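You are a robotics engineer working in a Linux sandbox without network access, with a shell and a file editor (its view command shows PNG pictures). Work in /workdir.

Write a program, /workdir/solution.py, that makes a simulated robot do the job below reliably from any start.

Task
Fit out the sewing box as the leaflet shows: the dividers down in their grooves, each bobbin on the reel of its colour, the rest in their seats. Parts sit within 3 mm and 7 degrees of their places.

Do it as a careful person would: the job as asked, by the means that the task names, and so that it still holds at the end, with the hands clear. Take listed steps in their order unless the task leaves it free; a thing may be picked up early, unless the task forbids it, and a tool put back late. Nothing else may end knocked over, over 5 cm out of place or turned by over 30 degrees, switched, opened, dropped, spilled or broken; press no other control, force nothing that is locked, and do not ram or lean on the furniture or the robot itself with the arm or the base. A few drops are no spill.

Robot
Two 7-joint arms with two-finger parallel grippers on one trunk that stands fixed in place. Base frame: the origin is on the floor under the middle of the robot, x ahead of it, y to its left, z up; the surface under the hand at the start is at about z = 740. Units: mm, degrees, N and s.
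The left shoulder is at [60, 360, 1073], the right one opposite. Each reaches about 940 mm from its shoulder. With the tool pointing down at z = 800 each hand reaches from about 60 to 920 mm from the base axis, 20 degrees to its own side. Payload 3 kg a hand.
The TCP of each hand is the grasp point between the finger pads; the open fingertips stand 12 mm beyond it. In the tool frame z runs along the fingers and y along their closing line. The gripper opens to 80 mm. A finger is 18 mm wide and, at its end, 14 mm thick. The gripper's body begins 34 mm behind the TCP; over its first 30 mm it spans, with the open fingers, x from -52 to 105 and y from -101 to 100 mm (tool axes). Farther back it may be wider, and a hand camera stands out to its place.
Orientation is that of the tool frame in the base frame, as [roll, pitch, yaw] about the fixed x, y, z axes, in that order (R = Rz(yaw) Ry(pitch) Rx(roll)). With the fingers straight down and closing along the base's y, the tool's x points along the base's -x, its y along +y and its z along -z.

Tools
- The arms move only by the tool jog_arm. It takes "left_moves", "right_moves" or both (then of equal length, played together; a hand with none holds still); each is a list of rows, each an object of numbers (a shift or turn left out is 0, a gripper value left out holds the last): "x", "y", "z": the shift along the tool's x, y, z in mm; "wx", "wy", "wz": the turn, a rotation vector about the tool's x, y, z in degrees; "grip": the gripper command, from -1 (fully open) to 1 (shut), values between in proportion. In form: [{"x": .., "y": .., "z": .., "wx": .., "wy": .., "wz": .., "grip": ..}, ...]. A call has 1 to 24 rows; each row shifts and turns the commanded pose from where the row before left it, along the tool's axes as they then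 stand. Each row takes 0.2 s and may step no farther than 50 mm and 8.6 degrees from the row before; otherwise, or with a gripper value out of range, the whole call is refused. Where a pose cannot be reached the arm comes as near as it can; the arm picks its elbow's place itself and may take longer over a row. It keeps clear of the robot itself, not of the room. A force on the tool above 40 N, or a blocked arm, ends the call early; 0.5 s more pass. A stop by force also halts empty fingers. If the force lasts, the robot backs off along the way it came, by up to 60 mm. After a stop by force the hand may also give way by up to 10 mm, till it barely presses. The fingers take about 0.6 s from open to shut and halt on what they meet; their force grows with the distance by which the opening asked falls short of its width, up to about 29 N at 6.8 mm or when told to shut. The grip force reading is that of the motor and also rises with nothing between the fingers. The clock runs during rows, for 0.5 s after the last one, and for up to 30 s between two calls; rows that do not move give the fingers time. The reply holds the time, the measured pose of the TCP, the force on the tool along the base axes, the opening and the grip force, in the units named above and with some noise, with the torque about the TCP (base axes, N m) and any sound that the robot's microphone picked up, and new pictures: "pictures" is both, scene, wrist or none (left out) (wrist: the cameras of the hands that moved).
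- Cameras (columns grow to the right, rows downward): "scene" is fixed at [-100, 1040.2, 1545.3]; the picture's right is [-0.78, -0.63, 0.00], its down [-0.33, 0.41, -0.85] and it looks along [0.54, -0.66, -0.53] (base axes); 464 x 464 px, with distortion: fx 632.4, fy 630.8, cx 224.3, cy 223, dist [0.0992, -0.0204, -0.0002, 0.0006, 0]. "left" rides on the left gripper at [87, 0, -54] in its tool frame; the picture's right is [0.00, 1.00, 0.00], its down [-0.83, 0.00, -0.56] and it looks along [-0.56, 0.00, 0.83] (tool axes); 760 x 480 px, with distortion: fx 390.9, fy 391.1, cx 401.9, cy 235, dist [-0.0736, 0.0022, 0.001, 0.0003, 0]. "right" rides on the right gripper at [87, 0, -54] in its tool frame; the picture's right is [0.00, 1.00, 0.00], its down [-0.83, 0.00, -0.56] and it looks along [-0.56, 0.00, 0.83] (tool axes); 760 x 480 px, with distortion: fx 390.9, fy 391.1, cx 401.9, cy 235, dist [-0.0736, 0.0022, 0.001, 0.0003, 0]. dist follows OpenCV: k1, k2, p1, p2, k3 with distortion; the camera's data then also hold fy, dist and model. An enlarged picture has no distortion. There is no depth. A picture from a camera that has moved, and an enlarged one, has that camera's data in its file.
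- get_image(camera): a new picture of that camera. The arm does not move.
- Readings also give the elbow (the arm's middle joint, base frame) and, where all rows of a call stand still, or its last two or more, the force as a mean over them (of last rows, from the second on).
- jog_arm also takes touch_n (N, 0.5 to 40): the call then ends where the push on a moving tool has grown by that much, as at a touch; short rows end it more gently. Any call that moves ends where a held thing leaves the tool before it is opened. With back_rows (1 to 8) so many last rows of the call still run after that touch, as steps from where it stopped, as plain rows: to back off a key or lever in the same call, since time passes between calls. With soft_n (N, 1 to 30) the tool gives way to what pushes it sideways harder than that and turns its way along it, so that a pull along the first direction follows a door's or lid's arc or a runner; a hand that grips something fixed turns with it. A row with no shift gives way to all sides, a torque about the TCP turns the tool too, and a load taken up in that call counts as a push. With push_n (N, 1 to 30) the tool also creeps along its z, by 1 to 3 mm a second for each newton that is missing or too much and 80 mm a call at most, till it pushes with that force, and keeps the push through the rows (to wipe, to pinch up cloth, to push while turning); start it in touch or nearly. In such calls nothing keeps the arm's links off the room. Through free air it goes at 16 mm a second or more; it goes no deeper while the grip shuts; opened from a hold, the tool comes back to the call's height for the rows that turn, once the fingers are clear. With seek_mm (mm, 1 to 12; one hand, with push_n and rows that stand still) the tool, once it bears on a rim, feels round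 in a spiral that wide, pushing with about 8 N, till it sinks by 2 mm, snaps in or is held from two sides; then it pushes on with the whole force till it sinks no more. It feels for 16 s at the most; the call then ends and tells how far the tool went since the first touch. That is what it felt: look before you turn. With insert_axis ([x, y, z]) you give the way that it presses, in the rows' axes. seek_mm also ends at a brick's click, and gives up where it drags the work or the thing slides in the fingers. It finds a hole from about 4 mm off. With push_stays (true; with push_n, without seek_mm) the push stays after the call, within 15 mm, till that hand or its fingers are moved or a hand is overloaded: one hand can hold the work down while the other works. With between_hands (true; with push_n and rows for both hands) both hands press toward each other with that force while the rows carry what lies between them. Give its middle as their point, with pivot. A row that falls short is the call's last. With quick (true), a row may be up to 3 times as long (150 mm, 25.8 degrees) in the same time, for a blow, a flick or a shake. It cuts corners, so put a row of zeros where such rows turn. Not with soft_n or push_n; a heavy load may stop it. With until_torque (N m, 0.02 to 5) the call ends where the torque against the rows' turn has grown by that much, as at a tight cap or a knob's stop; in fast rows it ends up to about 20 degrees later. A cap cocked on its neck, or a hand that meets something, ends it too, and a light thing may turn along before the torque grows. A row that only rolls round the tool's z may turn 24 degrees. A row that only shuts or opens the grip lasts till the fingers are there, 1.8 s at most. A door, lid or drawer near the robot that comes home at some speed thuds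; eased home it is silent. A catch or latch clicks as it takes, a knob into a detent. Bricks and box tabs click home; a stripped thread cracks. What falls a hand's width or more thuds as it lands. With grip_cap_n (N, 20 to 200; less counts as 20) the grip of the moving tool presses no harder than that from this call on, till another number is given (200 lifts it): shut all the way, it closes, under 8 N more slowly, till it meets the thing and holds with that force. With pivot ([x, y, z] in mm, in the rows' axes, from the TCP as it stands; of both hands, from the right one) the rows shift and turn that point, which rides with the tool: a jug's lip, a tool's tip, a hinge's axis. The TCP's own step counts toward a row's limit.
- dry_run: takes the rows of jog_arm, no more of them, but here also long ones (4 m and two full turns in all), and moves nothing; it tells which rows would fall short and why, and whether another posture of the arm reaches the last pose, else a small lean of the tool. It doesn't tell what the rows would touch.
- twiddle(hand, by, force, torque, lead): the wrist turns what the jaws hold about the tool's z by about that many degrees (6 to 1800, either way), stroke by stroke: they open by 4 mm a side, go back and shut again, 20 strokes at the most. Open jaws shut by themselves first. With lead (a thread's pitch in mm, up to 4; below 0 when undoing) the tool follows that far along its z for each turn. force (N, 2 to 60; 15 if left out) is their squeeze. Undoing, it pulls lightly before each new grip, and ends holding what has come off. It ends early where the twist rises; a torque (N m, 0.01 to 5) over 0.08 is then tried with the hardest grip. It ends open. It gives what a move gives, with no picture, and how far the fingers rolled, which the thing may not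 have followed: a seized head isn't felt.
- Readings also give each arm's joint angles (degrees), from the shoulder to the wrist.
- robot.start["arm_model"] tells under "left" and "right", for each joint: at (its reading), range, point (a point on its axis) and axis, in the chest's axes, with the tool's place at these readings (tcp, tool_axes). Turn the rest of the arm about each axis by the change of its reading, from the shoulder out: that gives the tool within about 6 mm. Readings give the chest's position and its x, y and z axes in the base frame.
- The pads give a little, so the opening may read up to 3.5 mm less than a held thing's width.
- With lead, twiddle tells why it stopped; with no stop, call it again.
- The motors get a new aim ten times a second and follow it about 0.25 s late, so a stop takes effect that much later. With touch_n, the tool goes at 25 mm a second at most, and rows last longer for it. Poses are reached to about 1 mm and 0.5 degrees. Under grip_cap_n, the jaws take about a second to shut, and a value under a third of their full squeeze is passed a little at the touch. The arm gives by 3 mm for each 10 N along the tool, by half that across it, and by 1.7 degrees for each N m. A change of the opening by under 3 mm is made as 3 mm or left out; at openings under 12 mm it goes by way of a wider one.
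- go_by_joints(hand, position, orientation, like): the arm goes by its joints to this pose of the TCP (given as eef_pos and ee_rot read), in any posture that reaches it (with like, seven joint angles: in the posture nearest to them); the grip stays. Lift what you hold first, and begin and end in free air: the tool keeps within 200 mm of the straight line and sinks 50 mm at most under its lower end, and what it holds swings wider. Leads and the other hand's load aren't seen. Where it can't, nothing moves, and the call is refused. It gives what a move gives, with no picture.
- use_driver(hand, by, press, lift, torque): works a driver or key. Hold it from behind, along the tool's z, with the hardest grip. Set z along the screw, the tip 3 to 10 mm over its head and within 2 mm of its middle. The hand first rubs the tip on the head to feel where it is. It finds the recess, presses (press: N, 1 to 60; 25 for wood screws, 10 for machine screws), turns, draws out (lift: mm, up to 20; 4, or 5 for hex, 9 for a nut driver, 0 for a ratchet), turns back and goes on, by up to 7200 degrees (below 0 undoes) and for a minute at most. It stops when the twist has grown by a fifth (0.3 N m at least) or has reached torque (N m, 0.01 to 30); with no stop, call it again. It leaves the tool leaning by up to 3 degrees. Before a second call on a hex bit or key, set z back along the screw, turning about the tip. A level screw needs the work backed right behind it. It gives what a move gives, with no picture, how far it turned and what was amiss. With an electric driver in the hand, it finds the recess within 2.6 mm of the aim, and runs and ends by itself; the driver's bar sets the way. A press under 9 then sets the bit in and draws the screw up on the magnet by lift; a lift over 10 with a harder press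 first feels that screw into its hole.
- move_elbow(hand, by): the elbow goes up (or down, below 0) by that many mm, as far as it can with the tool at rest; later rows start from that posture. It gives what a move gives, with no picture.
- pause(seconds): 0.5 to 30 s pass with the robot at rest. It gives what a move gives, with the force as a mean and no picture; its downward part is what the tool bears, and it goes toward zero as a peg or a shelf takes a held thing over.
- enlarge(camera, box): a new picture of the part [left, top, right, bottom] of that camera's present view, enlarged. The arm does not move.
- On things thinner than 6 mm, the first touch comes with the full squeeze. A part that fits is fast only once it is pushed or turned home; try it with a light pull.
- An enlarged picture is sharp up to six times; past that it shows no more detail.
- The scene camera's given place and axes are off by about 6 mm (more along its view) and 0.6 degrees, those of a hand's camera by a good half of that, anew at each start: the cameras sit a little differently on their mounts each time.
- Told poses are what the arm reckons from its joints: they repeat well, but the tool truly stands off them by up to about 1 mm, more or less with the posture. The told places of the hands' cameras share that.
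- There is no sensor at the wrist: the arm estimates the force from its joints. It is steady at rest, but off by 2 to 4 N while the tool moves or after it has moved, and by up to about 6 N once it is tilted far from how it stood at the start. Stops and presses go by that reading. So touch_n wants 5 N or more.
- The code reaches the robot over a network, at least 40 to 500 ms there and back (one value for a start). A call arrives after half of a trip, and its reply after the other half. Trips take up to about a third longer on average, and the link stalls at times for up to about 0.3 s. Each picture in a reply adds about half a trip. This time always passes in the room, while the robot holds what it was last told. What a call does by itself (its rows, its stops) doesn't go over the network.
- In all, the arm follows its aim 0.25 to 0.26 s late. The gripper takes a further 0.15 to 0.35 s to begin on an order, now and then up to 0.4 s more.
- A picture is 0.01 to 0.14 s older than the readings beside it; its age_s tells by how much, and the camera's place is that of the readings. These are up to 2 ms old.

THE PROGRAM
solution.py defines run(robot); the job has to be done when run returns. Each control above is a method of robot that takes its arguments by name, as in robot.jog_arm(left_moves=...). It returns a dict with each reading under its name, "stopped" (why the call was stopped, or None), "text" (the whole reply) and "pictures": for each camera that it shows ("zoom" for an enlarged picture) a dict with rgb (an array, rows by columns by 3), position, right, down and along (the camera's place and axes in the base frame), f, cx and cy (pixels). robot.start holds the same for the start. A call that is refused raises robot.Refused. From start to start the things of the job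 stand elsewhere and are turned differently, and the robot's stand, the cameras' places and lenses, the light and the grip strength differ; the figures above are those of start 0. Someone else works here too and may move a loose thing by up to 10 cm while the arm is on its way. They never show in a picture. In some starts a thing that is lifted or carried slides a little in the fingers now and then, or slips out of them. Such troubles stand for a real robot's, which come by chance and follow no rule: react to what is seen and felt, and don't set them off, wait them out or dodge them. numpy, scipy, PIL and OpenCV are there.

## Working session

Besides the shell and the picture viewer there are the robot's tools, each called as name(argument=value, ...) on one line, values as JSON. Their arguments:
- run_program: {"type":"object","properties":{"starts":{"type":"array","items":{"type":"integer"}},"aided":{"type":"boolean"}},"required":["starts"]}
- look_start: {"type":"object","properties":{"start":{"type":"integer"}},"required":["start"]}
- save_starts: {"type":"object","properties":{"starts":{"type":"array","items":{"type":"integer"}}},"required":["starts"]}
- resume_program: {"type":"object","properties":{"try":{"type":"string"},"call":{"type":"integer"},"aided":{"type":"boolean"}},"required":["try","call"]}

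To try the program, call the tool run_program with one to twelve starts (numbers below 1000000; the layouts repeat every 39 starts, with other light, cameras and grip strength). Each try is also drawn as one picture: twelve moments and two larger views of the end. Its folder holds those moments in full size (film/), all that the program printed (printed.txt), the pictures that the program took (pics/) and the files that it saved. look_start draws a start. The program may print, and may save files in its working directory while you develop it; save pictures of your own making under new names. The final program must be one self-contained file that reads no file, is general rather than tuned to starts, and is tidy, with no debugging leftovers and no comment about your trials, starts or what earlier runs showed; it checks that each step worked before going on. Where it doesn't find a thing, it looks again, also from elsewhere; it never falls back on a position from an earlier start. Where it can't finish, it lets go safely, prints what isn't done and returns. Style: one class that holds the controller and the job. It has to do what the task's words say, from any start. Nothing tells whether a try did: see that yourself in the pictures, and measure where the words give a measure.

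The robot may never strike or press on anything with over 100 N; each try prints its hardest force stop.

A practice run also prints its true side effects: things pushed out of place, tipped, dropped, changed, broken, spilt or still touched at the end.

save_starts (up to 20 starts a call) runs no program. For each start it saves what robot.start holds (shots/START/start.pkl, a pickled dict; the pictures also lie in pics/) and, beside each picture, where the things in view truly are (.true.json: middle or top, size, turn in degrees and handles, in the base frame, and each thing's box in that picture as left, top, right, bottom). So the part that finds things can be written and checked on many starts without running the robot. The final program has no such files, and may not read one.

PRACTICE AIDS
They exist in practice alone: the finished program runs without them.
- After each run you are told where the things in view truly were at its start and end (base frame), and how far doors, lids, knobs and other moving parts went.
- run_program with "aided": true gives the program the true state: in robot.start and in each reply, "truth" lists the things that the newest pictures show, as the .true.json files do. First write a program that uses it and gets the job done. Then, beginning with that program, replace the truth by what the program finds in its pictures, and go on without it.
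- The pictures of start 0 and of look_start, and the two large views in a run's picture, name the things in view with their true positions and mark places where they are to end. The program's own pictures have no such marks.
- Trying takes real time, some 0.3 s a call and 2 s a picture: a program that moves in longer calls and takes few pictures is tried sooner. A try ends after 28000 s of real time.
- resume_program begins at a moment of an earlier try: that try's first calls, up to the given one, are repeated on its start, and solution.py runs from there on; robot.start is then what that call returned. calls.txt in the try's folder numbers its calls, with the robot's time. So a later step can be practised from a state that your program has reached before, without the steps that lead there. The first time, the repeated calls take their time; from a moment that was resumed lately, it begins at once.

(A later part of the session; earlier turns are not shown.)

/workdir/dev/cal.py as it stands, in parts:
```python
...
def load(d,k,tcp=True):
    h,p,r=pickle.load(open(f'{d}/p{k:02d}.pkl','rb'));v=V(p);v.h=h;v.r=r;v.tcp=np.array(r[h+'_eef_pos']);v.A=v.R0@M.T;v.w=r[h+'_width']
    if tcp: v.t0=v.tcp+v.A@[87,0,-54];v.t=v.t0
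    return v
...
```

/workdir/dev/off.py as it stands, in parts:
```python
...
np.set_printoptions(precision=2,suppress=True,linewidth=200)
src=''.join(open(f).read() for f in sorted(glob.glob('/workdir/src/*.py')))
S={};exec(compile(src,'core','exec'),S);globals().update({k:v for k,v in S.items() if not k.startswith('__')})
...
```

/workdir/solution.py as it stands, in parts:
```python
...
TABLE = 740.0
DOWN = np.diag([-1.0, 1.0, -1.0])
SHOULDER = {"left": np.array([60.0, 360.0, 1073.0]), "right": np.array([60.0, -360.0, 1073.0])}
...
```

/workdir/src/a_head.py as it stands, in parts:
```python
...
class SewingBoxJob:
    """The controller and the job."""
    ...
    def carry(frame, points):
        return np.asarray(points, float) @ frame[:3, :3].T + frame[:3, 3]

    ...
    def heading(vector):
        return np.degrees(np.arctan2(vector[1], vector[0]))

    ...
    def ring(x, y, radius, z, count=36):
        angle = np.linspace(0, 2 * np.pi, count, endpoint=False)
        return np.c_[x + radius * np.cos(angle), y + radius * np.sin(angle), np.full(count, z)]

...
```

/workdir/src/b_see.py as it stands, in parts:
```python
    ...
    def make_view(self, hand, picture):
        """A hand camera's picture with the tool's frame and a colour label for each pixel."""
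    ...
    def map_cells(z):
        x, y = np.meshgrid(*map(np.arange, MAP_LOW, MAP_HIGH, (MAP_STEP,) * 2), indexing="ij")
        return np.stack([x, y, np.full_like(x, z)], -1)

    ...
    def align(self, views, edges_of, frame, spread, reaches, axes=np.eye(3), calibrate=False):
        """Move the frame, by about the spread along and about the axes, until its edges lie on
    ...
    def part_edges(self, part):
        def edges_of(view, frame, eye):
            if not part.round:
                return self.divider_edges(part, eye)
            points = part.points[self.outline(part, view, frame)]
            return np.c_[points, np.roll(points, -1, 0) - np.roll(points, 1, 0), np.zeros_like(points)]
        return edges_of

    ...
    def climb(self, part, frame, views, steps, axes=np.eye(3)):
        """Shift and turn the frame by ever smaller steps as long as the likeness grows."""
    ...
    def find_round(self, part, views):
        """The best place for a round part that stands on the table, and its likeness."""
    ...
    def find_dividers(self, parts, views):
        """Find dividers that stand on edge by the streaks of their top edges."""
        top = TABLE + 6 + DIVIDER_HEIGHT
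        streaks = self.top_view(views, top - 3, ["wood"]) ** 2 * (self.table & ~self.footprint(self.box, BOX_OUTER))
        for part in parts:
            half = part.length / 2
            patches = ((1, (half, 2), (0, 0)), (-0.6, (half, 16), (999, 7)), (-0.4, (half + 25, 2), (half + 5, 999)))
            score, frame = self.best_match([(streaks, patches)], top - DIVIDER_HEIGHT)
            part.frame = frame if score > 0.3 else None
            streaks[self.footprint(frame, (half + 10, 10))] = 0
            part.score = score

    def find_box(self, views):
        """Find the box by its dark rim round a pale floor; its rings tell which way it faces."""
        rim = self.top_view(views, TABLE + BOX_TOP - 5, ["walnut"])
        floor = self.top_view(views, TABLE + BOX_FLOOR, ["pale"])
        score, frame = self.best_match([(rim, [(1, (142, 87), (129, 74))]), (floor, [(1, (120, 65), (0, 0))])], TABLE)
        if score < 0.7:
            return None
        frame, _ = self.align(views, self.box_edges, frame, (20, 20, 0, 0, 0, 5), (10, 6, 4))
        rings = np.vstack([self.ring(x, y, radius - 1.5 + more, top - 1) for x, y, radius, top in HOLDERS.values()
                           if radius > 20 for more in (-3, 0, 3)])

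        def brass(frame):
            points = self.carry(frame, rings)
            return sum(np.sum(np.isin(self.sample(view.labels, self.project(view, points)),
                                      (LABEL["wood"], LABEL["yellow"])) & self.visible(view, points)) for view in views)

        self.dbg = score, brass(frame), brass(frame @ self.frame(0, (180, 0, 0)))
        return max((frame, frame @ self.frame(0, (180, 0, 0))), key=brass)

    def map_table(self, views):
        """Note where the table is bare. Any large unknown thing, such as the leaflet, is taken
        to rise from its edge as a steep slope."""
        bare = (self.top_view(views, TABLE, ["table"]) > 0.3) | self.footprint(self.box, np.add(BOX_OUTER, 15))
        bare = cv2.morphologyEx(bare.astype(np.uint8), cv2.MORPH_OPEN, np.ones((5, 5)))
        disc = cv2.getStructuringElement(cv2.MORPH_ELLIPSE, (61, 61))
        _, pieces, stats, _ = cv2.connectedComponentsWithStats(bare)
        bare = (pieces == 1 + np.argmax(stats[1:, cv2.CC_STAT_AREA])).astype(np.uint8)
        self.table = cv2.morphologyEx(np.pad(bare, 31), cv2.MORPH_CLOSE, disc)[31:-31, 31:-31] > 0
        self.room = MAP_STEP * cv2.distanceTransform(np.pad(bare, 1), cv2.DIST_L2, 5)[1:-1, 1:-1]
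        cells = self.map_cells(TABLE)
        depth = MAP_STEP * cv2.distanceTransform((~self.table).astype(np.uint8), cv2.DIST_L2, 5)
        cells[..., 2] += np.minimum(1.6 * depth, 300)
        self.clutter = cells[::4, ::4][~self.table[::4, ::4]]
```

View /workdir/pics/a.png

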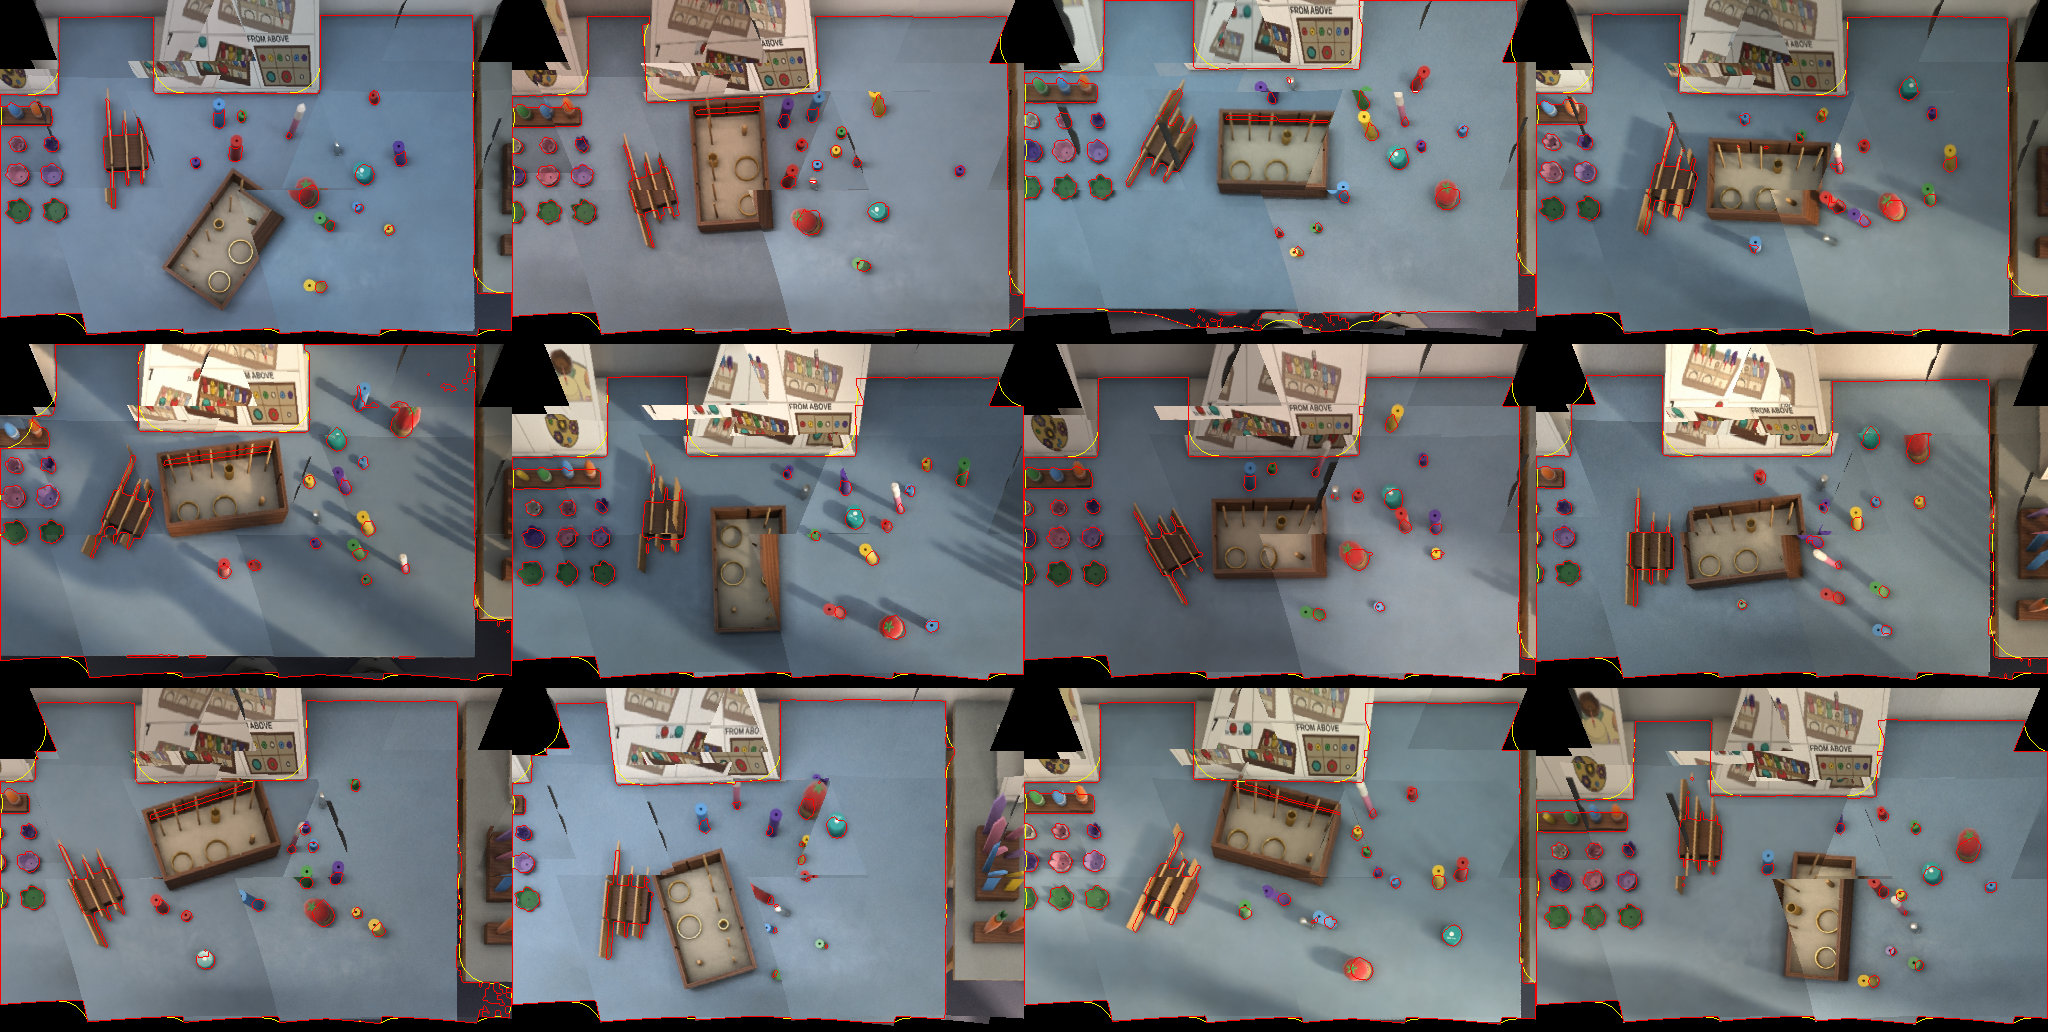

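```bash
cd /workdir && python3 - <<'E'
p='src/b_see.py';s=open(p).read()
s=s.replace("        disc = cv2.getStructuringElement(cv2.MORPH_ELLIPSE, (61, 61))\n","")
s=s.replace("np.pad(bare, 31), cv2.MORPH_CLOSE, disc)[31:-31, 31:-31] > 0","np.pad(bare, 61), cv2.MORPH_CLOSE, np.ones((61, 61)))[61:-61, 61:-61] > 0")
s=s.replace("        self.dbg = score, brass(frame), brass(frame @ self.frame(0, (180, 0, 0)))\n","").replace("            part.score = score\n","")
open(p,'w').write(s)
E
cat > src/c_move.py <<'E'
    # ---------------------------------------------------------------- moving

    def measured(self, hand):
        """The hand's pose as read, with its yaw counted on from the aim."""
        tool = Rotation.from_euler("xyz", self.read[hand + "_ee_rot"], degrees=True).as_matrix()
        angles = Rotation.from_matrix(tool @ DOWN).as_euler("ZYX", degrees=True)
        angles[0] += 360 * round((self.aim[hand][3] - angles[0]) / 360)
        return np.r_[self.read[hand + "_eef_pos"], angles]

    @staticmethod
    def raised(pose, by):
        return pose + np.r_[0, 0, by, 0, 0, 0]

    @staticmethod
    def between(start, end, pace=45):
        """The poses after the start on a straight way to the end, one for each row."""
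        change = end - start
        count = max(np.linalg.norm(change[:3]) / pace, np.abs(change[3:]).sum() / 8.4)
        return list(np.linspace(start, end, int(count) + 2)[1:])

    def jog(self, hand, poses, opening=None, look=False, pressing=False, **options):
        """Run through the poses. Returns whether the hand got to the last one."""
        holding = self.held is not None
        while poses:
            batch, poses = poses[:24], poses[24:]
            rows = []
            for start, end in zip([self.aim[hand]] + batch, batch):
                step = np.linalg.inv(self.tool(start)) @ self.tool(end)
                turn = Rotation.from_matrix(step[:3, :3]).as_rotvec(degrees=True)
                rows.append(dict(zip(("x", "y", "z", "wx", "wy", "wz"), np.r_[step[:3, 3], turn].tolist())))
            if opening is not None:
                rows[0]["grip"] = float(np.clip(1 - opening / 40, -1, 1))
            if look and not poses:
                options["pictures"] = "wrist"
            self.read.update(self.robot.jog_arm(**{hand + "_moves": rows}, **options))
            self.aim[hand] = batch[-1]
            error = self.measured(hand) - self.aim[hand]
            arrived = not self.read["stopped"] and np.abs(error).max() < (8 if pressing else 3)
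            self.aim[hand] = self.aim[hand] + error * (1 if not arrived else 0 if pressing else 0.25)
            if holding and self.read[hand + "_width"] < max(self.held.part.width - 9, 0.6):
                self.held = None
                raise RuntimeError("it slipped out of the fingers")
            if not arrived:
                return False
        return True

    def go(self, hand, *stations, **options):
        """Go through free air in straight lines from station to station."""
        for _ in range(3):
            poses = [self.aim[hand]]
            for station in stations:
                poses += self.between(poses[-1], station) + [station]
            if self.jog(hand, poses[1:], **options):
                return
            if self.read["stopped"]:
                break
            stations = stations[-1:]
        raise RuntimeError(f"the {hand} hand did not get through: {self.read['stopped'] or 'out of reach'}")

    def travel(self, hand, goal, **options):
        """Rise, cross over everything and come down at the goal; the other hand waits aside."""
        other = "left" if hand == "right" else "right"
        if np.abs(self.aim[other] - PARK[other]).max() > 20 and np.any(goal != PARK[hand]):
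            self.travel(other, np.array(PARK[other], float))
        start = self.aim[hand]
        stations = []
        if np.linalg.norm((goal - start)[:2]) > 15 or np.abs(goal - start)[3:].max() > 6:
            hanging = 12 if self.held is None else self.held.part.hold + 3
            obstacles = self.obstacles(self.held and self.held.part)
            for z in TABLE + PIN_TOP + hanging + np.arange(12, 300, 20):
                stations = [self.raised(pose, max(z - pose[2], 0)) for pose in (start, goal)]
                if all(self.clearance(pose, 80, obstacles) > 12 for pose in self.between(*stations, 20)):
                    break
        self.go(hand, *stations, goal, **options)

    def look(self, hand, pose, **options):
        self.travel(hand, pose, look=True, **options)
        return self.make_view(hand, self.read["pictures"][hand])

    def look_at(self, hand, target, distance, slant=25, turn=0):
        """A view of the target from the shoulder's side, more slanted where the reach is short."""
        yaw = self.heading(target - SHOULDER[hand]) + turn
        mount = self.mount[hand]
        ahead = np.degrees(np.arccos(mount[2, 2]))
        for slant, back in product((slant, slant + 10, slant + 20), range(0, 100, 25)):
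            pose = self.view_pose(hand, target, distance, yaw, ahead - slant, back)
            if self.in_reach(hand, pose):
                break
        while not self.in_reach(hand, pose):
            back += 25
            pose = self.view_pose(hand, target, distance, yaw, ahead - slant, back)
        obstacles = self.obstacles()
        while self.clearance(pose, 80, obstacles) < 25 and pose[2] < TABLE + 400:
            pose = self.raised(pose, 20)
        return self.look(hand, pose, opening=80)

    def view_pose(self, hand, target, distance, yaw, pitch, back):
        pose = np.array([0, 0, 0, yaw, pitch, 0], float)
        pose[:3] = target - self.carry(self.tool(pose) @ self.mount[hand], UP * distance)
        inward = (SHOULDER[hand] - pose[:3]) * [1, 1, 0]
        pose[:3] += back * inward / np.linalg.norm(inward)
        return pose

    def grip(self, hand, opening):
        self.jog(hand, [self.aim[hand]], opening=opening, pressing=True)
        return self.read[hand + "_width"]

    # ---------------------------------------------------------------- planning

    def in_reach(self, hand, pose, spare=0):
        """Whether the wrist's centre is near enough to the shoulder."""
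        along = self.tool(pose)[:3, 2]
        wrist = pose[:3] - 207 * along - SHOULDER[hand]
        across = wrist - along * (wrist @ along)
        return np.linalg.norm(wrist - 88 * across / np.linalg.norm(across)) < LONGEST_STRETCH - spare

    def yaws(self, hand, point, first=0, step=5):
        """The yaws in steps from the first that the wrist can turn to at the point."""
        low, high = self.heading(point - SHOULDER[hand]) + TWIST[hand]
        return first + step * np.arange(np.ceil((low - first) / step), (high - first) / step)

    def obstacles(self, without=None, near=None):
        """Points on the tops of all that the hand has to keep clear of."""
        clouds = [self.clutter]
        clouds += [self.carry(part.frame, part.hull) for part in self.parts
                   if part.frame is not None and part is not without]
        if self.box is not None:
            fittings = [self.ring(x, y, radius, top) for x, y, radius, top in HOLDERS.values()]
            fittings += [self.ring(x, PIN_Y, PIN_RADIUS, PIN_TOP, 6) for x in PIN_X.values()]
            for half in (BOX_OUTER, BOX_INNER):
                corners = np.c_[np.array([(1, 1), (-1, 1), (-1, -1), (1, -1)]) * half, np.full(4, BOX_TOP)]
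                fittings += map(np.linspace, corners, np.roll(corners, 1, 0), (40, 70, 40, 70))
            clouds.append(self.carry(self.box, np.vstack(fittings)))
        cloud = np.vstack(clouds)
        return cloud if near is None else cloud[np.linalg.norm(cloud[:, :2] - near[:2], axis=1) < 220]

    def clearance(self, pose, opening, obstacles):
        """The least gap between the hand and the obstacles or the table; below 0 they overlap."""
        tool = self.tool(pose)
        x, y, z = ((obstacles - pose[:3]) @ tool[:3, :3]).T
        blocks = np.vstack([HAND_BLOCKS, np.add(FINGER_BLOCKS, [0, 0, opening / 2, opening / 2, 0])])
        x0, x1, y0, y1, bottom = blocks.T[..., None]
        out = np.array([np.maximum(x0 - x, x - x1), np.maximum(np.where(y0, y0, -y1) - abs(y), abs(y) - y1), z - bottom])
        gaps = np.linalg.norm(np.maximum(out, 0), axis=0) + np.minimum(out.max(axis=0), 0)
        rise = tool[2, :3]
        lowest = pose[2] + np.minimum(x0 * rise[0], x1 * rise[0]) - y1 * abs(rise[1]) + bottom * rise[2]
        return min(gaps.min(initial=99), 3 * (lowest.min() - TABLE))

    def pose_for(self, hand, part, grasp, target, yaw):
        """The pose that brings the part, lying in the tool as the grasp says, to the target."""
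        if part.round:
            axis = DOWN @ grasp[:3, 2]
            angles = np.r_[yaw, np.degrees([-np.arcsin(axis[0]), np.arctan2(axis[1], axis[2])])]
        else:
            options = [Rotation.from_matrix((target @ self.frame(0, (flip, 0, 0)) @ np.linalg.inv(grasp))[:3, :3] @ DOWN)
                       .as_euler("ZYX", degrees=True) for flip in (0, 180)]
            angles = min(options, key=lambda angles: abs((angles[0] - yaw + 180) % 360 - 180))
            angles[0] += 360 * round((yaw - angles[0]) / 360)
        return np.r_[target[:3, 3] - self.carry(self.tool(np.r_[0, 0, 0, angles]), grasp[:3, 3]), angles]

    def plan(self, hand, part, grasp, target, opening, enough, step=5):
        """The best pose in reach for the part at the target, and its clearance."""
        obstacles = self.obstacles(part, near=target[:3, 3])
        outward = self.heading(target[:3, 3] - SHOULDER[hand])
        best = (-np.inf, -np.inf, None)
        for yaw in self.yaws(hand, target[:3, 3], self.heading(target[:, 0]), step if part.round else 180):
            pose = self.pose_for(hand, part, grasp, target, yaw)
            if self.in_reach(hand, pose) and self.in_reach(hand, self.raised(pose, 90)):
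                gap = self.clearance(pose, opening, obstacles)
                merit = min(gap, enough) - abs(yaw - outward) / 200
                if merit > best[0]:
                    best = (merit, gap, pose)
        return best[1:]

    def plan_grasp(self, part):
        """The hand, pose and grasp for the part: upright if it can be, and by a hand that can
        also seat it if there is one."""
        seat = self.box @ part.seat
        offset = 15 if not part.round and part.seat[0, 3] else 0
        best = (-np.inf, None)
        for pitch, hand in product((0, 10, 20, 28, 35) if part.round else (0,), SHOULDER):
            lift = max(part.hold, 2.5 + 12 * np.cos(np.radians(pitch)) + 9 * np.sin(np.radians(pitch)))
            grasp = np.linalg.inv(self.tool(np.array([-offset, 0, lift, 0, pitch, 0])))
            gap, pose = self.plan(hand, part, grasp, part.frame, part.width + 14, 7, 10)
            if min(gap, 5) - pitch / 10 > best[0]:
                direct = self.plan(hand, part, grasp, seat, part.width + 5, 4, 10)[0] > 2
                merit = min(gap, 5) - pitch / 10 - 1.5 * (not direct)
                if merit > best[0] and gap > 0:
                    best = (merit, (hand, pose, grasp))
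        if best[1] is None:
            raise RuntimeError("no hand can get at it")
        return best[1]

    def plan_rest(self, hand, part, grasp):
        """A bare spot near the part where the hand can set it down for an upright grasp."""
        cells = self.map_cells(TABLE)[::8, ::8][self.room[::8, ::8] > 45]
        obstacles = self.obstacles(part)
        cost = np.linalg.norm(cells - self.aim[hand][:3], axis=1) + 0.5 * np.linalg.norm(cells - self.box[:3, 3], axis=1)
        for cell in cells[np.argsort(cost)]:
            if self.in_reach("left", np.r_[cell + 15 * UP, 0, 0, 0], 30) and \
                    np.linalg.norm(obstacles[:, :2] - cell[:2], axis=1).min() > 50:
                gap, pose = self.plan(hand, part, grasp, self.frame(cell), part.width + 10, 8, 10)
                if gap > 3:
                    return self.frame(cell), pose
        raise RuntimeError("there is no room to set it down")

E
cat > src/d_job.py <<'E'
    # ---------------------------------------------------------------- looking around

    def overview(self, shift=0):
        spots = {"left": ((540, 150, 20), (560, 450, 20), (780, 450, 30), (780, 150, 30)),
                 "right": ((540, -280, 20), (540, -40, 20), (780, -40, 30), (780, -280, 30))}
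        views = []
        for hand in spots:
            for x, y, slant in spots[hand]:
                target = np.array([x - shift, y + shift, TABLE])
                views.append(self.look(hand, self.view_pose(hand, target, 420, 0, 34 - slant, 0), opening=80))
        return views

    def survey(self):
        """Find the box, learn from it how the cameras sit, and then find all parts."""
        for shift in (0, 50, -50):
            views = self.overview(shift)
            self.box = self.find_box(views)
            if self.box is not None:
                break
        else:
            raise RuntimeError("the box was not found")
        self.map_table(views)
        for hand, turns in (("right", (-50, 50, 0)), ("left", (0, 85, -90))):
            close = [self.look_at(hand, self.box[:3, 3], 310, 30, turn) for turn in turns]
            self.box, _ = self.align(close, self.box_edges, self.box, (10, 10, 0.3, 0, 0, 3), (12, 8, 5, 3, 2), calibrate=True)
        self.map_table(views)
        self.search(self.parts, views)

    def search(self, parts, views):
        self.find_dividers([part for part in parts if not part.round], views)
        for part in parts:
            if part.round:
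                score, frame = self.find_round(part, views)
                part.frame = frame if score > 0.45 else None

    def find_again(self, part, attempt):
        """Look round the part's last place, and then over the whole table."""
        if part.frame is not None:
            spot = part.frame[:3, 3]
            hand = min(SHOULDER, key=lambda hand: np.linalg.norm(SHOULDER[hand] - spot))
            self.search([part], [self.look_at(hand, spot, 340, 20, turn) for turn in (-25, 25)])
        if part.frame is None:
            self.search([other for other in self.parts if not other.done], self.overview(20 * (attempt % 3)))
        if part.frame is None:
            raise RuntimeError("it was not found")

    def pinpoint(self, part, view):
        """The part's frame from a close view, or None if it is not where it was."""
        frame = part.frame
        if part.round:
            score, frame = self.climb(part, frame, [view], (3, 3, 0, 0, 0, 0))
            if score < 0.45:
                return None
            return self.align([view], self.part_edges(part), frame, (2, 2, 0, 0, 0, 0), (4, 2))[0]
        frame, met = self.align([view], self.part_edges(part), frame, (5, 3, 0, 0, 0, 2), (12, 8, 4, 2), frame[:3, :3])
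        return frame if met > 0.6 else None

    def check_box(self, view):
        frame, met = self.align([view], self.box_edges, self.box, (1, 1, 0, 0, 0, 0.3), (8, 4, 2))
        if met < 0.3:
            raise RuntimeError("the box is not where it was")
        self.box = frame

    def check_held(self, view):
        """Measure how the held part lies in the tool."""
        part, axes = self.held.part, view.tool[:3, :3]
        frame = view.tool @ self.held.grasp
        if part.round:
            frame = self.align([view], self.part_edges(part), frame, (1, 0.5, 0.5, 0.3, 0.5, 0), (6, 4, 2), axes)[0]
        else:
            frame = self.align([view], self.part_edges(part), frame, (0.5, 1, 0.3, 0, 0.2, 0.5), (6, 4, 2), axes)[0]
        self.held.grasp = np.linalg.inv(view.tool) @ frame

    # ---------------------------------------------------------------- handling

    def pick(self, part):
        """Take the part after a close look. Returns the hand, or None if the part has moved."""
        for _ in range(3):
            hand, pose, grasp = self.plan_grasp(part)
            opening = part.width + 14
            if part.round:
                view = self.look(hand, self.raised(pose, max(60, part.hold + 15)), opening=opening)
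            else:
                view = self.look(hand, self.raised(pose, 110), opening=60)
            frame = self.pinpoint(part, view)
            if frame is None:
                return None
            moved, part.frame = np.linalg.norm(frame - part.frame), frame
            if moved < 4:
                break
        pose = self.pose_for(hand, part, grasp, part.frame, pose[3])
        above = self.raised(pose, 45)
        self.go(hand, above, opening=opening)
        if not self.jog(hand, self.between(self.aim[hand], pose, 5) + [pose], touch_n=8):
            raise RuntimeError("the fingers met something on the way down")
        width = self.grip(hand, 0)
        if not max(part.width - 7, 0.6) < width < part.width + 3:
            raise RuntimeError("the fingers did not get hold of it")
        grasp = np.linalg.inv(self.tool(self.measured(hand))) @ part.frame
        grasp[1, 3] = 0
        self.held = SimpleNamespace(part=part, grasp=grasp)
        self.go(hand, above)
        return hand

    def release(self, hand, frame):
        part, self.held = self.held.part, None
        part.frame = frame
        self.grip(hand, max(self.read[hand + "_width"] + 7, 12))
        self.go(hand, self.raised(self.aim[hand], 60))

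    def held_frame(self, hand):
        return self.tool(self.measured(hand)) @ self.held.grasp

    def set_aside(self, hand):
        part = self.held.part
        spot, pose = self.plan_rest(hand, part, self.held.grasp)
        self.check_held(self.look(hand, self.raised(pose, 25)))
        pose = self.pose_for(hand, part, self.held.grasp, spot, pose[3])
        self.jog(hand, self.between(self.aim[hand], pose, 2.5), touch_n=7)
        self.release(hand, spot)

    def line_up(self, hand, pose, tolerance):
        """Go to the pose, and try again until the arm comes to rest near enough to it."""
        lever = 0 if self.held.part.round else self.held.part.length / 2
        self.go(hand, pose)
        for _ in range(6):
            error = self.measured(hand) - pose
            if np.linalg.norm(error[:2]) + lever * abs(np.radians(error[3])) < tolerance:
                break
            self.go(hand, self.raised(pose, 4), pose)
        return self.aim[hand]

    def seat(self, hand):
        """Bring the held part to its seat and let go. Returns False if this hand cannot."""
        part = self.held.part
        depth = part.entry - part.seat[2, 3]
        for attempt in range(4):
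            gap, pose = self.plan(hand, part, self.held.grasp, self.box @ part.seat, part.width + 5, 4)
            if gap < 1:
                return False
            view = self.look(hand, self.raised(pose, depth + (14 if part.round else 45)))
            self.check_held(view)
            self.check_box(view)
            pose = self.pose_for(hand, part, self.held.grasp, self.box @ part.seat, pose[3])
            mouth = self.line_up(hand, self.raised(pose, depth + 3), 0.8)
            if self.insert(hand, mouth, depth + 3):
                self.release(hand, self.box @ part.seat)
                return True
        return False

    def insert(self, hand, mouth, depth):
        entered, home = self.raised(mouth, -min(9, depth - 1)), self.raised(mouth, -depth)
        if self.held.part.round:
            self.jog(hand, self.between(mouth, entered, 1.5) + self.between(entered, self.raised(home, 3), 5)
                     + self.between(self.raised(home, 3), home, 1.5), touch_n=7)
        else:
            self.work_in(hand, mouth, home)
        return self.held_frame(hand)[2, 3] < (self.box @ self.held.part.seat)[2, 3] + 1.5

    def work_in(self, hand, mouth, home):
        self.jog(hand, self.between(mouth, self.raised(mouth, -9), 1), touch_n=6)
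        if self.read["stopped"]:
            self.read.update(self.robot.jog_arm(**{hand + "_moves": [{}] * 3}, push_n=8, seek_mm=3))
            self.aim[hand] = self.measured(hand)
        pose = self.aim[hand].copy()
        pose[2] = home[2]
        self.jog(hand, self.between(self.aim[hand], pose, 2), touch_n=8)

    # ---------------------------------------------------------------- the job

    def fit(self, part):
        lost = part.frame is None
        for attempt in range(8):
            hand = None
            try:
                if lost:
                    self.find_again(part, attempt)
                hand = self.pick(part)
                lost = hand is None
                if hand:
                    if self.seat(hand):
                        return True
                    self.set_aside(hand)
            except RuntimeError as trouble:
                print(f"{part.name}: {trouble}")
                lost = True
                self.back_off()
        return False

    def back_off(self):
        for hand in SHOULDER:
            if self.aim[hand][2] < TABLE + 140:
                if self.held is None:
                    self.grip(hand, self.read[hand + "_width"] + 8)
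                self.jog(hand, self.between(self.aim[hand], self.raised(self.aim[hand], 70), 20))

    def run(self):
        self.survey()
        for part in self.parts:
            part.done = self.fit(part)
            if not part.done:
                print("not done:", part.name)
                break
        for hand in SHOULDER:
            self.travel(hand, np.array(PARK[hand], float))


def run(robot):
    SewingBoxJob(robot).run()
E
cat > dev/debug.py <<'E'


# ======================= debug wrapper (not part of the final program)
import pickle, time, traceback
np.set_printoptions(precision=2, suppress=True, linewidth=200)
class Rec:
    def __init__(s, r): s.r=r; s.start=r.start; s.Refused=r.Refused; s.n=0; s.job=None; s.t=0
    def __getattr__(s, name):
        def call(**k):
            o=getattr(s.r,name)(**k); s.n+=1; s.t=o.get('time',s.t)
            h='left' if 'left_moves' in k or k.get('hand')=='left' else 'right'
            opt={a:b for a,b in k.items() if not a.endswith('moves') and a!='pictures'}
            if h+'_width' in o:
                extra=[l for l in o['text'].split('\n') if not l.startswith(('left','right','time','chest'))]
                log.write(f"#{s.n} t{s.t} {h[0]} n{len(k.get(h+'_moves',[]))} {opt or ''} p{o[h+'_eef_pos']} r{o[h+'_ee_rot']} F{o[h+'_force']} T{o[h+'_wrist_torque']} w{o[h+'_width']} {o['stopped'] or ''} {extra or ''}\n")
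                if extra or o['stopped']: say('  !',opt,o['stopped'],extra)
            if o.get('pictures') or 'truth' in o: s.truth=o.get('truth')
            return o
        return call
log=open('log.txt','w',buffering=1)
def say(*a):
    print(f'#{R.n}',*a); print('   ',*a,file=log)
def six(f): return np.r_[f[:3,3],Rotation.from_matrix(f[:3,:3]).as_rotvec(degrees=True)]
def dif(a,b,ax=np.eye(3)): return np.r_[ax.T@(b-a)[:3,3],ax.T@Rotation.from_matrix(b[:3,:3]@a[:3,:3].T).as_rotvec(degrees=True)]
def state(j): return dict(aim=j.aim,mount=j.mount,told_mount=j.told_mount,table_colour=j.table_colour,box=j.box,held=j.held and (j.held.part.name,j.held.grasp),parts={p.name:(p.frame,p.done) for p in j.parts})
def wrap(name,fn):
    if hasattr(SewingBoxJob,name):
        old=getattr(SewingBoxJob,name); setattr(SewingBoxJob,name,lambda j,*a,**k:fn(old,j,*a,**k))
def w_view(old,j,hand,pic):
    pickle.dump((hand,{**pic,'rgb':cv2.imencode('.png',pic['rgb'])[1]},{k:v for k,v in j.read.items() if k not in('pictures','arm_model')},state(j)),open(f'v{R.n:03d}.pkl','wb'))
    return old(j,hand,pic)
wrap('make_view',w_view)
def w_align(old,j,views,e,f,spread,reaches,axes=np.eye(3),**k):
    o=old(j,views,e,f,spread,reaches,axes,**k); print(f'      align {sys._getframe(2).f_code.co_name}',dif(f,o[0],axes),round(o[1],2),file=log); return o
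import sys
wrap('align',w_align)
def w_plan(old,j,p):
    o=old(j,p); print('      plan',p.name,o[0],o[1],file=log); return o
wrap('plan_grasp',w_plan)
def w_fit(old,j,p,*a):
    pickle.dump((state(j),j.table,j.room,j.clutter),open(f's{R.n:03d}.pkl','wb'))
    print('=====',p.name,R.n,file=log); t=R.t; o=old(j,p,*a); say(p.name,o,round(R.t-t),'s'); return o
wrap('fit',w_fit)
def w_say(n):
    def f(old,j,*a,**k): say(n); return old(j,*a,**k)
    wrap(n,f)
for n in('set_aside','find_again'): w_say(n)
def w_ins(old,j,h,*a):
    s=j.box@j.held.part.seat; b=j.box[:3,:3]; e0=dif(s,j.held_frame(h),b); o=old(j,h,*a)
    print('      insert',o,'from',e0,'to',dif(s,j.held_frame(h),b),file=log)
    if not o: say('insert failed')
    return o
wrap('insert',w_ins)
def w_survey(old,j):
    if RESUME:
        st,j.table,j.room,j.clutter=pickle.loads(RESUME); restore(j,st); return
    old(j); say('survey',six(j.box),[p.name for p in j.parts if p.frame is None])
def restore(j,st):
    for k in('aim','mount','told_mount','table_colour','box'): setattr(j,k,st[k])
    for p in j.parts: p.frame,p.done=st['parts'][p.name]
wrap('survey',w_survey)
RESUME=None
#HOOK
def run(robot):
    global R
    R=Rec(robot); t=time.time()
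    try: SewingBoxJob(R).run()
    except Exception: traceback.print_exc(file=sys.stdout)
    say('end',R.t,'cpu',round(time.process_time()))
E
cat > dev/build.py <<'E'
import sys,glob
s=''.join(open(f).read() for f in sorted(glob.glob('/workdir/src/*.py')))
if 'final' not in sys.argv:
    s+=open('/workdir/dev/debug.py').read().replace('#HOOK',''.join(open(a).read() for a in sys.argv[1:]))
compile(s,'s','exec');open('/workdir/solution.py','w').write(s);print(len(s.split('\n')),'lines')
E
python3 dev/build.py
```

```text
1019 lines
```

run_program(starts=[0], aided=true)

```text
start 0: the program ran to its end; ended at 230 s after 84 calls; force stops 0; side effects: none; picture: runs/009_start0/film.png
truly, at the start (base frame, mm): sewing box middle [471.0, 194.0, 774.0], turned -35.0 degrees; long divider middle [693.0, 483.0, 759.0], turned 4.0 degrees; short divider middle [695.0, 447.0, 759.0], turned 4.0 degrees; short divider middle [698.0, 411.0, 759.0], turned 4.0 degrees; red cotton reel middle [693.0, 174.0, 760.0], turned -11.0 degrees; red bobbin middle [832.0, -180.0, 746.0], turned 47.0 degrees; yellow cotton reel middle [364.0, -42.0, 760.0], turned 55.0 degrees; yellow bobbin middle [504.0, -216.0, 746.0], turned -144.0 degrees; green cotton reel middle [516.0, -66.0, 760.0], turned -149.0 degrees; green bobbin middle [788.0, 157.0, 746.0], turned -129.0 degrees; blue cotton reel middle [777.0, 215.0, 760.0], turned -106.0 degrees; blue bobbin middle [560.0, -138.0, 746.0], turned -90.0 degrees; purple cotton reel middle [678.0, -245.0, 760.0], turned -7.0 degrees; purple bobbin middle [673.0, 272.0, 746.0], turned 84.0 degrees; needle tube middle [742.0, 38.0, 772.0], turned 68.0 degrees; round tape measure middle [640.0, -155.0, 750.0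], turned -127.0 degrees
truly, at the end (base frame, mm): sewing box middle [471.0, 194.0, 774.0], turned -35.0 degrees; long divider middle [430.0, 39.0, 742.0], turned -5.0 degrees; short divider middle [695.0, 447.0, 759.0], turned 4.0 degrees; short divider middle [698.0, 411.0, 759.0], turned 4.0 degrees; red cotton reel middle [693.0, 174.0, 760.0], turned -11.0 degrees; red bobbin middle [832.0, -180.0, 746.0], turned 47.0 degrees; yellow cotton reel middle [364.0, -42.0, 760.0], turned 55.0 degrees; yellow bobbin middle [504.0, -216.0, 746.0], turned -144.0 degrees; green cotton reel middle [516.0, -66.0, 760.0], turned -149.0 degrees; green bobbin middle [788.0, 157.0, 746.0], turned -129.0 degrees; blue cotton reel middle [777.0, 215.0, 760.0], turned -106.0 degrees; blue bobbin middle [560.0, -138.0, 746.0], turned -90.0 degrees; purple cotton reel middle [678.0, -245.0, 760.0], turned -7.0 degrees; purple bobbin middle [673.0, 272.0, 746.0], turned 84.0 degrees; needle tube middle [742.0, 38.0, 772.0], turned 68.0 degrees; round tape measure middle [640.0, -155.0, 750.0], turned -127.0 degrees
#18 survey [470.76 194.44 740.1    0.     0.   -35.11] []
#27   ! {'touch_n': 8} stopped in row 5 (left hand): the force on the tool changed by as much as was asked; the commanded pose now lies on the row's line, as far along as the tool got ["stopped in row 5 (left hand): the force on the tool changed by as much as was asked; the commanded pose now lies on the row's line, as far along as the tool got"]
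#27 insert failed
#31   ! {'touch_n': 8} stopped in row 5 (left hand): the force on the tool changed by as much as was asked; the commanded pose now lies on the row's line, as far along as the tool got ["stopped in row 5 (left hand): the force on the tool changed by as much as was asked; the commanded pose now lies on the row's line, as far along as the tool got"]
#31 insert failed
#35   ! {'touch_n': 8} stopped in row 5 (left hand): the force on the tool changed by as much as was asked; the commanded pose now lies on the row's line, as far along as the tool got ["stopped in row 5 (left hand): the force on the tool changed by as much as was asked; the commanded pose now lies on the row's line, as far along as the tool got"]
#35 insert failed
#39   ! {'touch_n': 8} stopped in row 5 (left hand): the force on the tool changed by as much as was asked; the commanded pose now lies on the row's line, as far along as the tool got ["stopped in row 5 (left hand): the force on the tool changed by as much as was asked; the commanded pose now lies on the row's line, as far along as the tool got"]
#39 insert failed
#39 set_aside
#41   ! {'touch_n': 7} stopped in row 4 (left hand): the force on the tool changed by as much as was asked; the commanded pose now lies on the row's line, as far along as the tool got ["stopped in row 4 (left hand): the force on the tool changed by as much as was asked; the commanded pose now lies on the row's line, as far along as the tool got"]
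#44 find_again
#47 find_again
long divider: the fingers did not get hold of it
#55 find_again
long divider: the fingers did not get hold of it
#63 find_again
#66 find_again
long divider: the fingers did not get hold of it
#74 find_again
long divider: the fingers did not get hold of it
#82 long divider False 163 s
not done: long divider
#84 end 229.9 cpu 25
```

```bash
cd /workdir && sed -n 18,52p runs/009_start0/log.txt | cut -c1-230; cat > dev/m.py <<'E'
import sys,pickle,cv2,numpy as np
from PIL import Image, ImageDraw
d='/workdir/runs/'+sys.argv[1];cols=int(sys.argv[2]);w=int(sys.argv[3]);ks=sys.argv[4:];h=w*480//760
im=Image.new('RGB',(w*cols,h*((len(ks)+cols-1)//cols)))
for i,k in enumerate(ks):
    a=Image.fromarray(cv2.imdecode(pickle.load(open(f'{d}/v{int(k):03d}.pkl','rb'))[1]['rgb'],1)).rotate(180).resize((w,h),Image.LANCZOS)
    ImageDraw.Draw(a).text((3,3),k,fill=(255,255,0));im.paste(a,(w*(i%cols),h*(i//cols)))
im.save('/workdir/pics/a.png')
E
ls runs/009_start0; python3 dev/m.py 009_start0 2 760 19 24 28 40
```

```text
#16 t55.4 l n16  p[438.8, 131.0, 948.5] r[-179.8, -4.2, -116.9] F[0.7, 0.2, -1.6] T[-0.04, 0.13, -0.09] w79.9  
#17 t61.0 l n24  p[497.4, 261.1, 948.6] r[-179.8, -4.0, 67.8] F[1.3, -0.4, -0.5] T[-0.03, 0.08, -0.01] w79.9  
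#18 t62.0 l n2  p[497.4, 261.3, 948.3] r[-179.8, -4.0, 68.0] F[1.4, 0.3, 0.0] T[-0.16, 0.1, 0.0] w79.9  
      align survey [ 0.02 -0.05 -0.01  0.    0.    0.09] 0.94
    survey [470.76 194.44 740.1    0.     0.   -35.11] []
===== long divider 18
      plan long divider left [690.  482.5 773.5   3.    0.    0. ]
#19 t80.2 l n20  p[689.8, 482.6, 883.0] r[179.9, 0.1, -177.0] F[0.9, 0.9, -1.4] T[-0.17, 0.02, -0.1] w60.1  
      align pinpoint [-0.12  0.56  0.    0.    0.    0.62] 1.0
#20 t82.0 l n3  p[690.2, 483.4, 818.6] r[179.9, -0.1, -176.4] F[-0.4, 0.9, 0.2] T[-0.26, -0.02, 0.05] w18.2  
#21 t84.8 l n11 {'touch_n': 8} p[689.8, 483.2, 773.4] r[179.9, -0.1, -176.4] F[2.2, 1.1, 0.0] T[-0.08, 0.12, 0.18] w18.2  
#22 t86.1 l n1  p[689.9, 483.2, 773.5] r[179.9, -0.1, -176.4] F[2.1, 0.9, 0.2] T[-0.07, 0.12, 0.17] w3.3  
#23 t87.3 l n3  p[690.1, 483.4, 818.7] r[179.9, -0.1, -176.4] F[2.0, 1.7, -0.3] T[-0.16, 0.2, -0.1] w3.3  
#24 t90.8 l n14  p[470.5, 194.8, 848.2] r[-179.9, 0.1, 145.0] F[0.6, 0.1, -0.5] T[-0.17, 0.07, -0.04] w3.3  
      align check_held [-0.    0.23  0.13 -0.   -0.06 -0.21] 0.82
      align check_box [-0.31 -0.07  0.    0.    0.    0.01] 0.98
#25 t91.9 l n2  p[470.4, 194.6, 805.9] r[179.9, 0.0, 144.7] F[0.5, 0.8, -1.3] T[-0.23, 0.04, 0.04] w3.3  
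#26 t94.5 l n10 {'touch_n': 6} p[471.0, 194.7, 798.5] r[179.9, 0.3, 144.7] F[0.1, 0.1, 2.9] T[-0.17, -0.26, -0.06] w3.3  
#27 t96.2 l n11 {'touch_n': 8} p[470.8, 194.5, 792.3] r[179.9, 0.3, 144.7] F[1.8, 0.2, 0.8] T[-0.17, 0.0, 0.02] w3.3 stopped in row 5 (left hand): the force on the tool changed by as much as was asked; the commanded pose now lies 
      ! {'touch_n': 8} stopped in row 5 (left hand): the force on the tool changed by as much as was asked; the commanded pose now lies on the row's line, as far along as the tool got ["stopped in row 5 (left hand): the force on t
      insert False from [-0.18  0.43 28.16 -0.   -0.16  0.03] to [ 0.35  0.58 14.56 -0.   -0.46  0.03]
    insert failed
#28 t97.5 l n3  p[470.4, 193.4, 848.4] r[179.8, -0.5, 144.7] F[2.0, 0.1, -0.3] T[0.01, 0.13, -0.11] w3.3  
      align check_held [-0.   -0.24  0.01 -0.    0.01  0.08] 0.65
      align check_box [ 0.35 -0.09  0.    0.    0.   -0.01] 0.99
#29 t98.6 l n2  p[470.8, 194.1, 805.9] r[179.8, -0.5, 144.7] F[1.1, 0.0, -0.5] T[-0.07, 0.22, 0.0] w3.3  
#30 t101.3 l n10 {'touch_n': 6} p[470.7, 194.3, 797.5] r[179.7, -0.5, 144.7] F[1.9, -0.8, 1.9] T[0.03, 0.19, 0.16] w3.3  
#31 t103.0 l n10 {'touch_n': 8} p[470.9, 194.5, 792.3] r[179.7, 0.0, 144.8] F[-1.4, -0.1, 1.8] T[0.01, -0.03, 0.06] w3.3 stopped in row 5 (left hand): the force on the tool changed by as much as was asked; the commanded pose now l
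      ! {'touch_n': 8} stopped in row 5 (left hand): the force on the tool changed by as much as was asked; the commanded pose now lies on the row's line, as far along as the tool got ["stopped in row 5 (left hand): the force on t
      insert False from [-0.14 -0.06 28.15  0.1   0.35 -0.04] to [-0.05  0.37 14.55  0.2  -0.15  0.06]
    insert failed
#32 t104.2 l n3  p[471.3, 194.2, 847.7] r[-179.9, -0.6, 144.7] F[1.5, 1.7, 0.4] T[-0.33, 0.14, -0.17] w3.3  
      align check_held [-0.   -0.02  0.04 -0.   -0.01  0.05] 0.62
      align check_box [-0.08  0.09  0.    0.    0.    0.02] 0.98
#33 t105.3 l n2  p[470.7, 194.3, 806.5] r[-179.9, -0.6, 144.7] F[0.6, 0.2, 0.2] T[-0.07, 0.09, -0.06] w3.3  
calls.txt
film
film.png
log.txt
pics
printed.txt
s018.pkl
solution.py
v002.pkl
v003.pkl
v004.pkl
v005.pkl
v007.pkl
v008.pkl
v009.pkl
v010.pkl
v011.pkl
v012.pkl
v013.pkl
v015.pkl
v016.pkl
v018.pkl
v019.pkl
v024.pkl
v028.pkl
v032.pkl
v036.pkl
v040.pkl
v044.pkl
v045.pkl
v046.pkl
v047.pkl
v048.pkl
v049.pkl
v050.pkl
v056.pkl
v057.pkl
v058.pkl
v064.pkl
v065.pkl
v066.pkl
v067.pkl
v068.pkl
v069.pkl
v075.pkl
v076.pkl
v077.pkl
```

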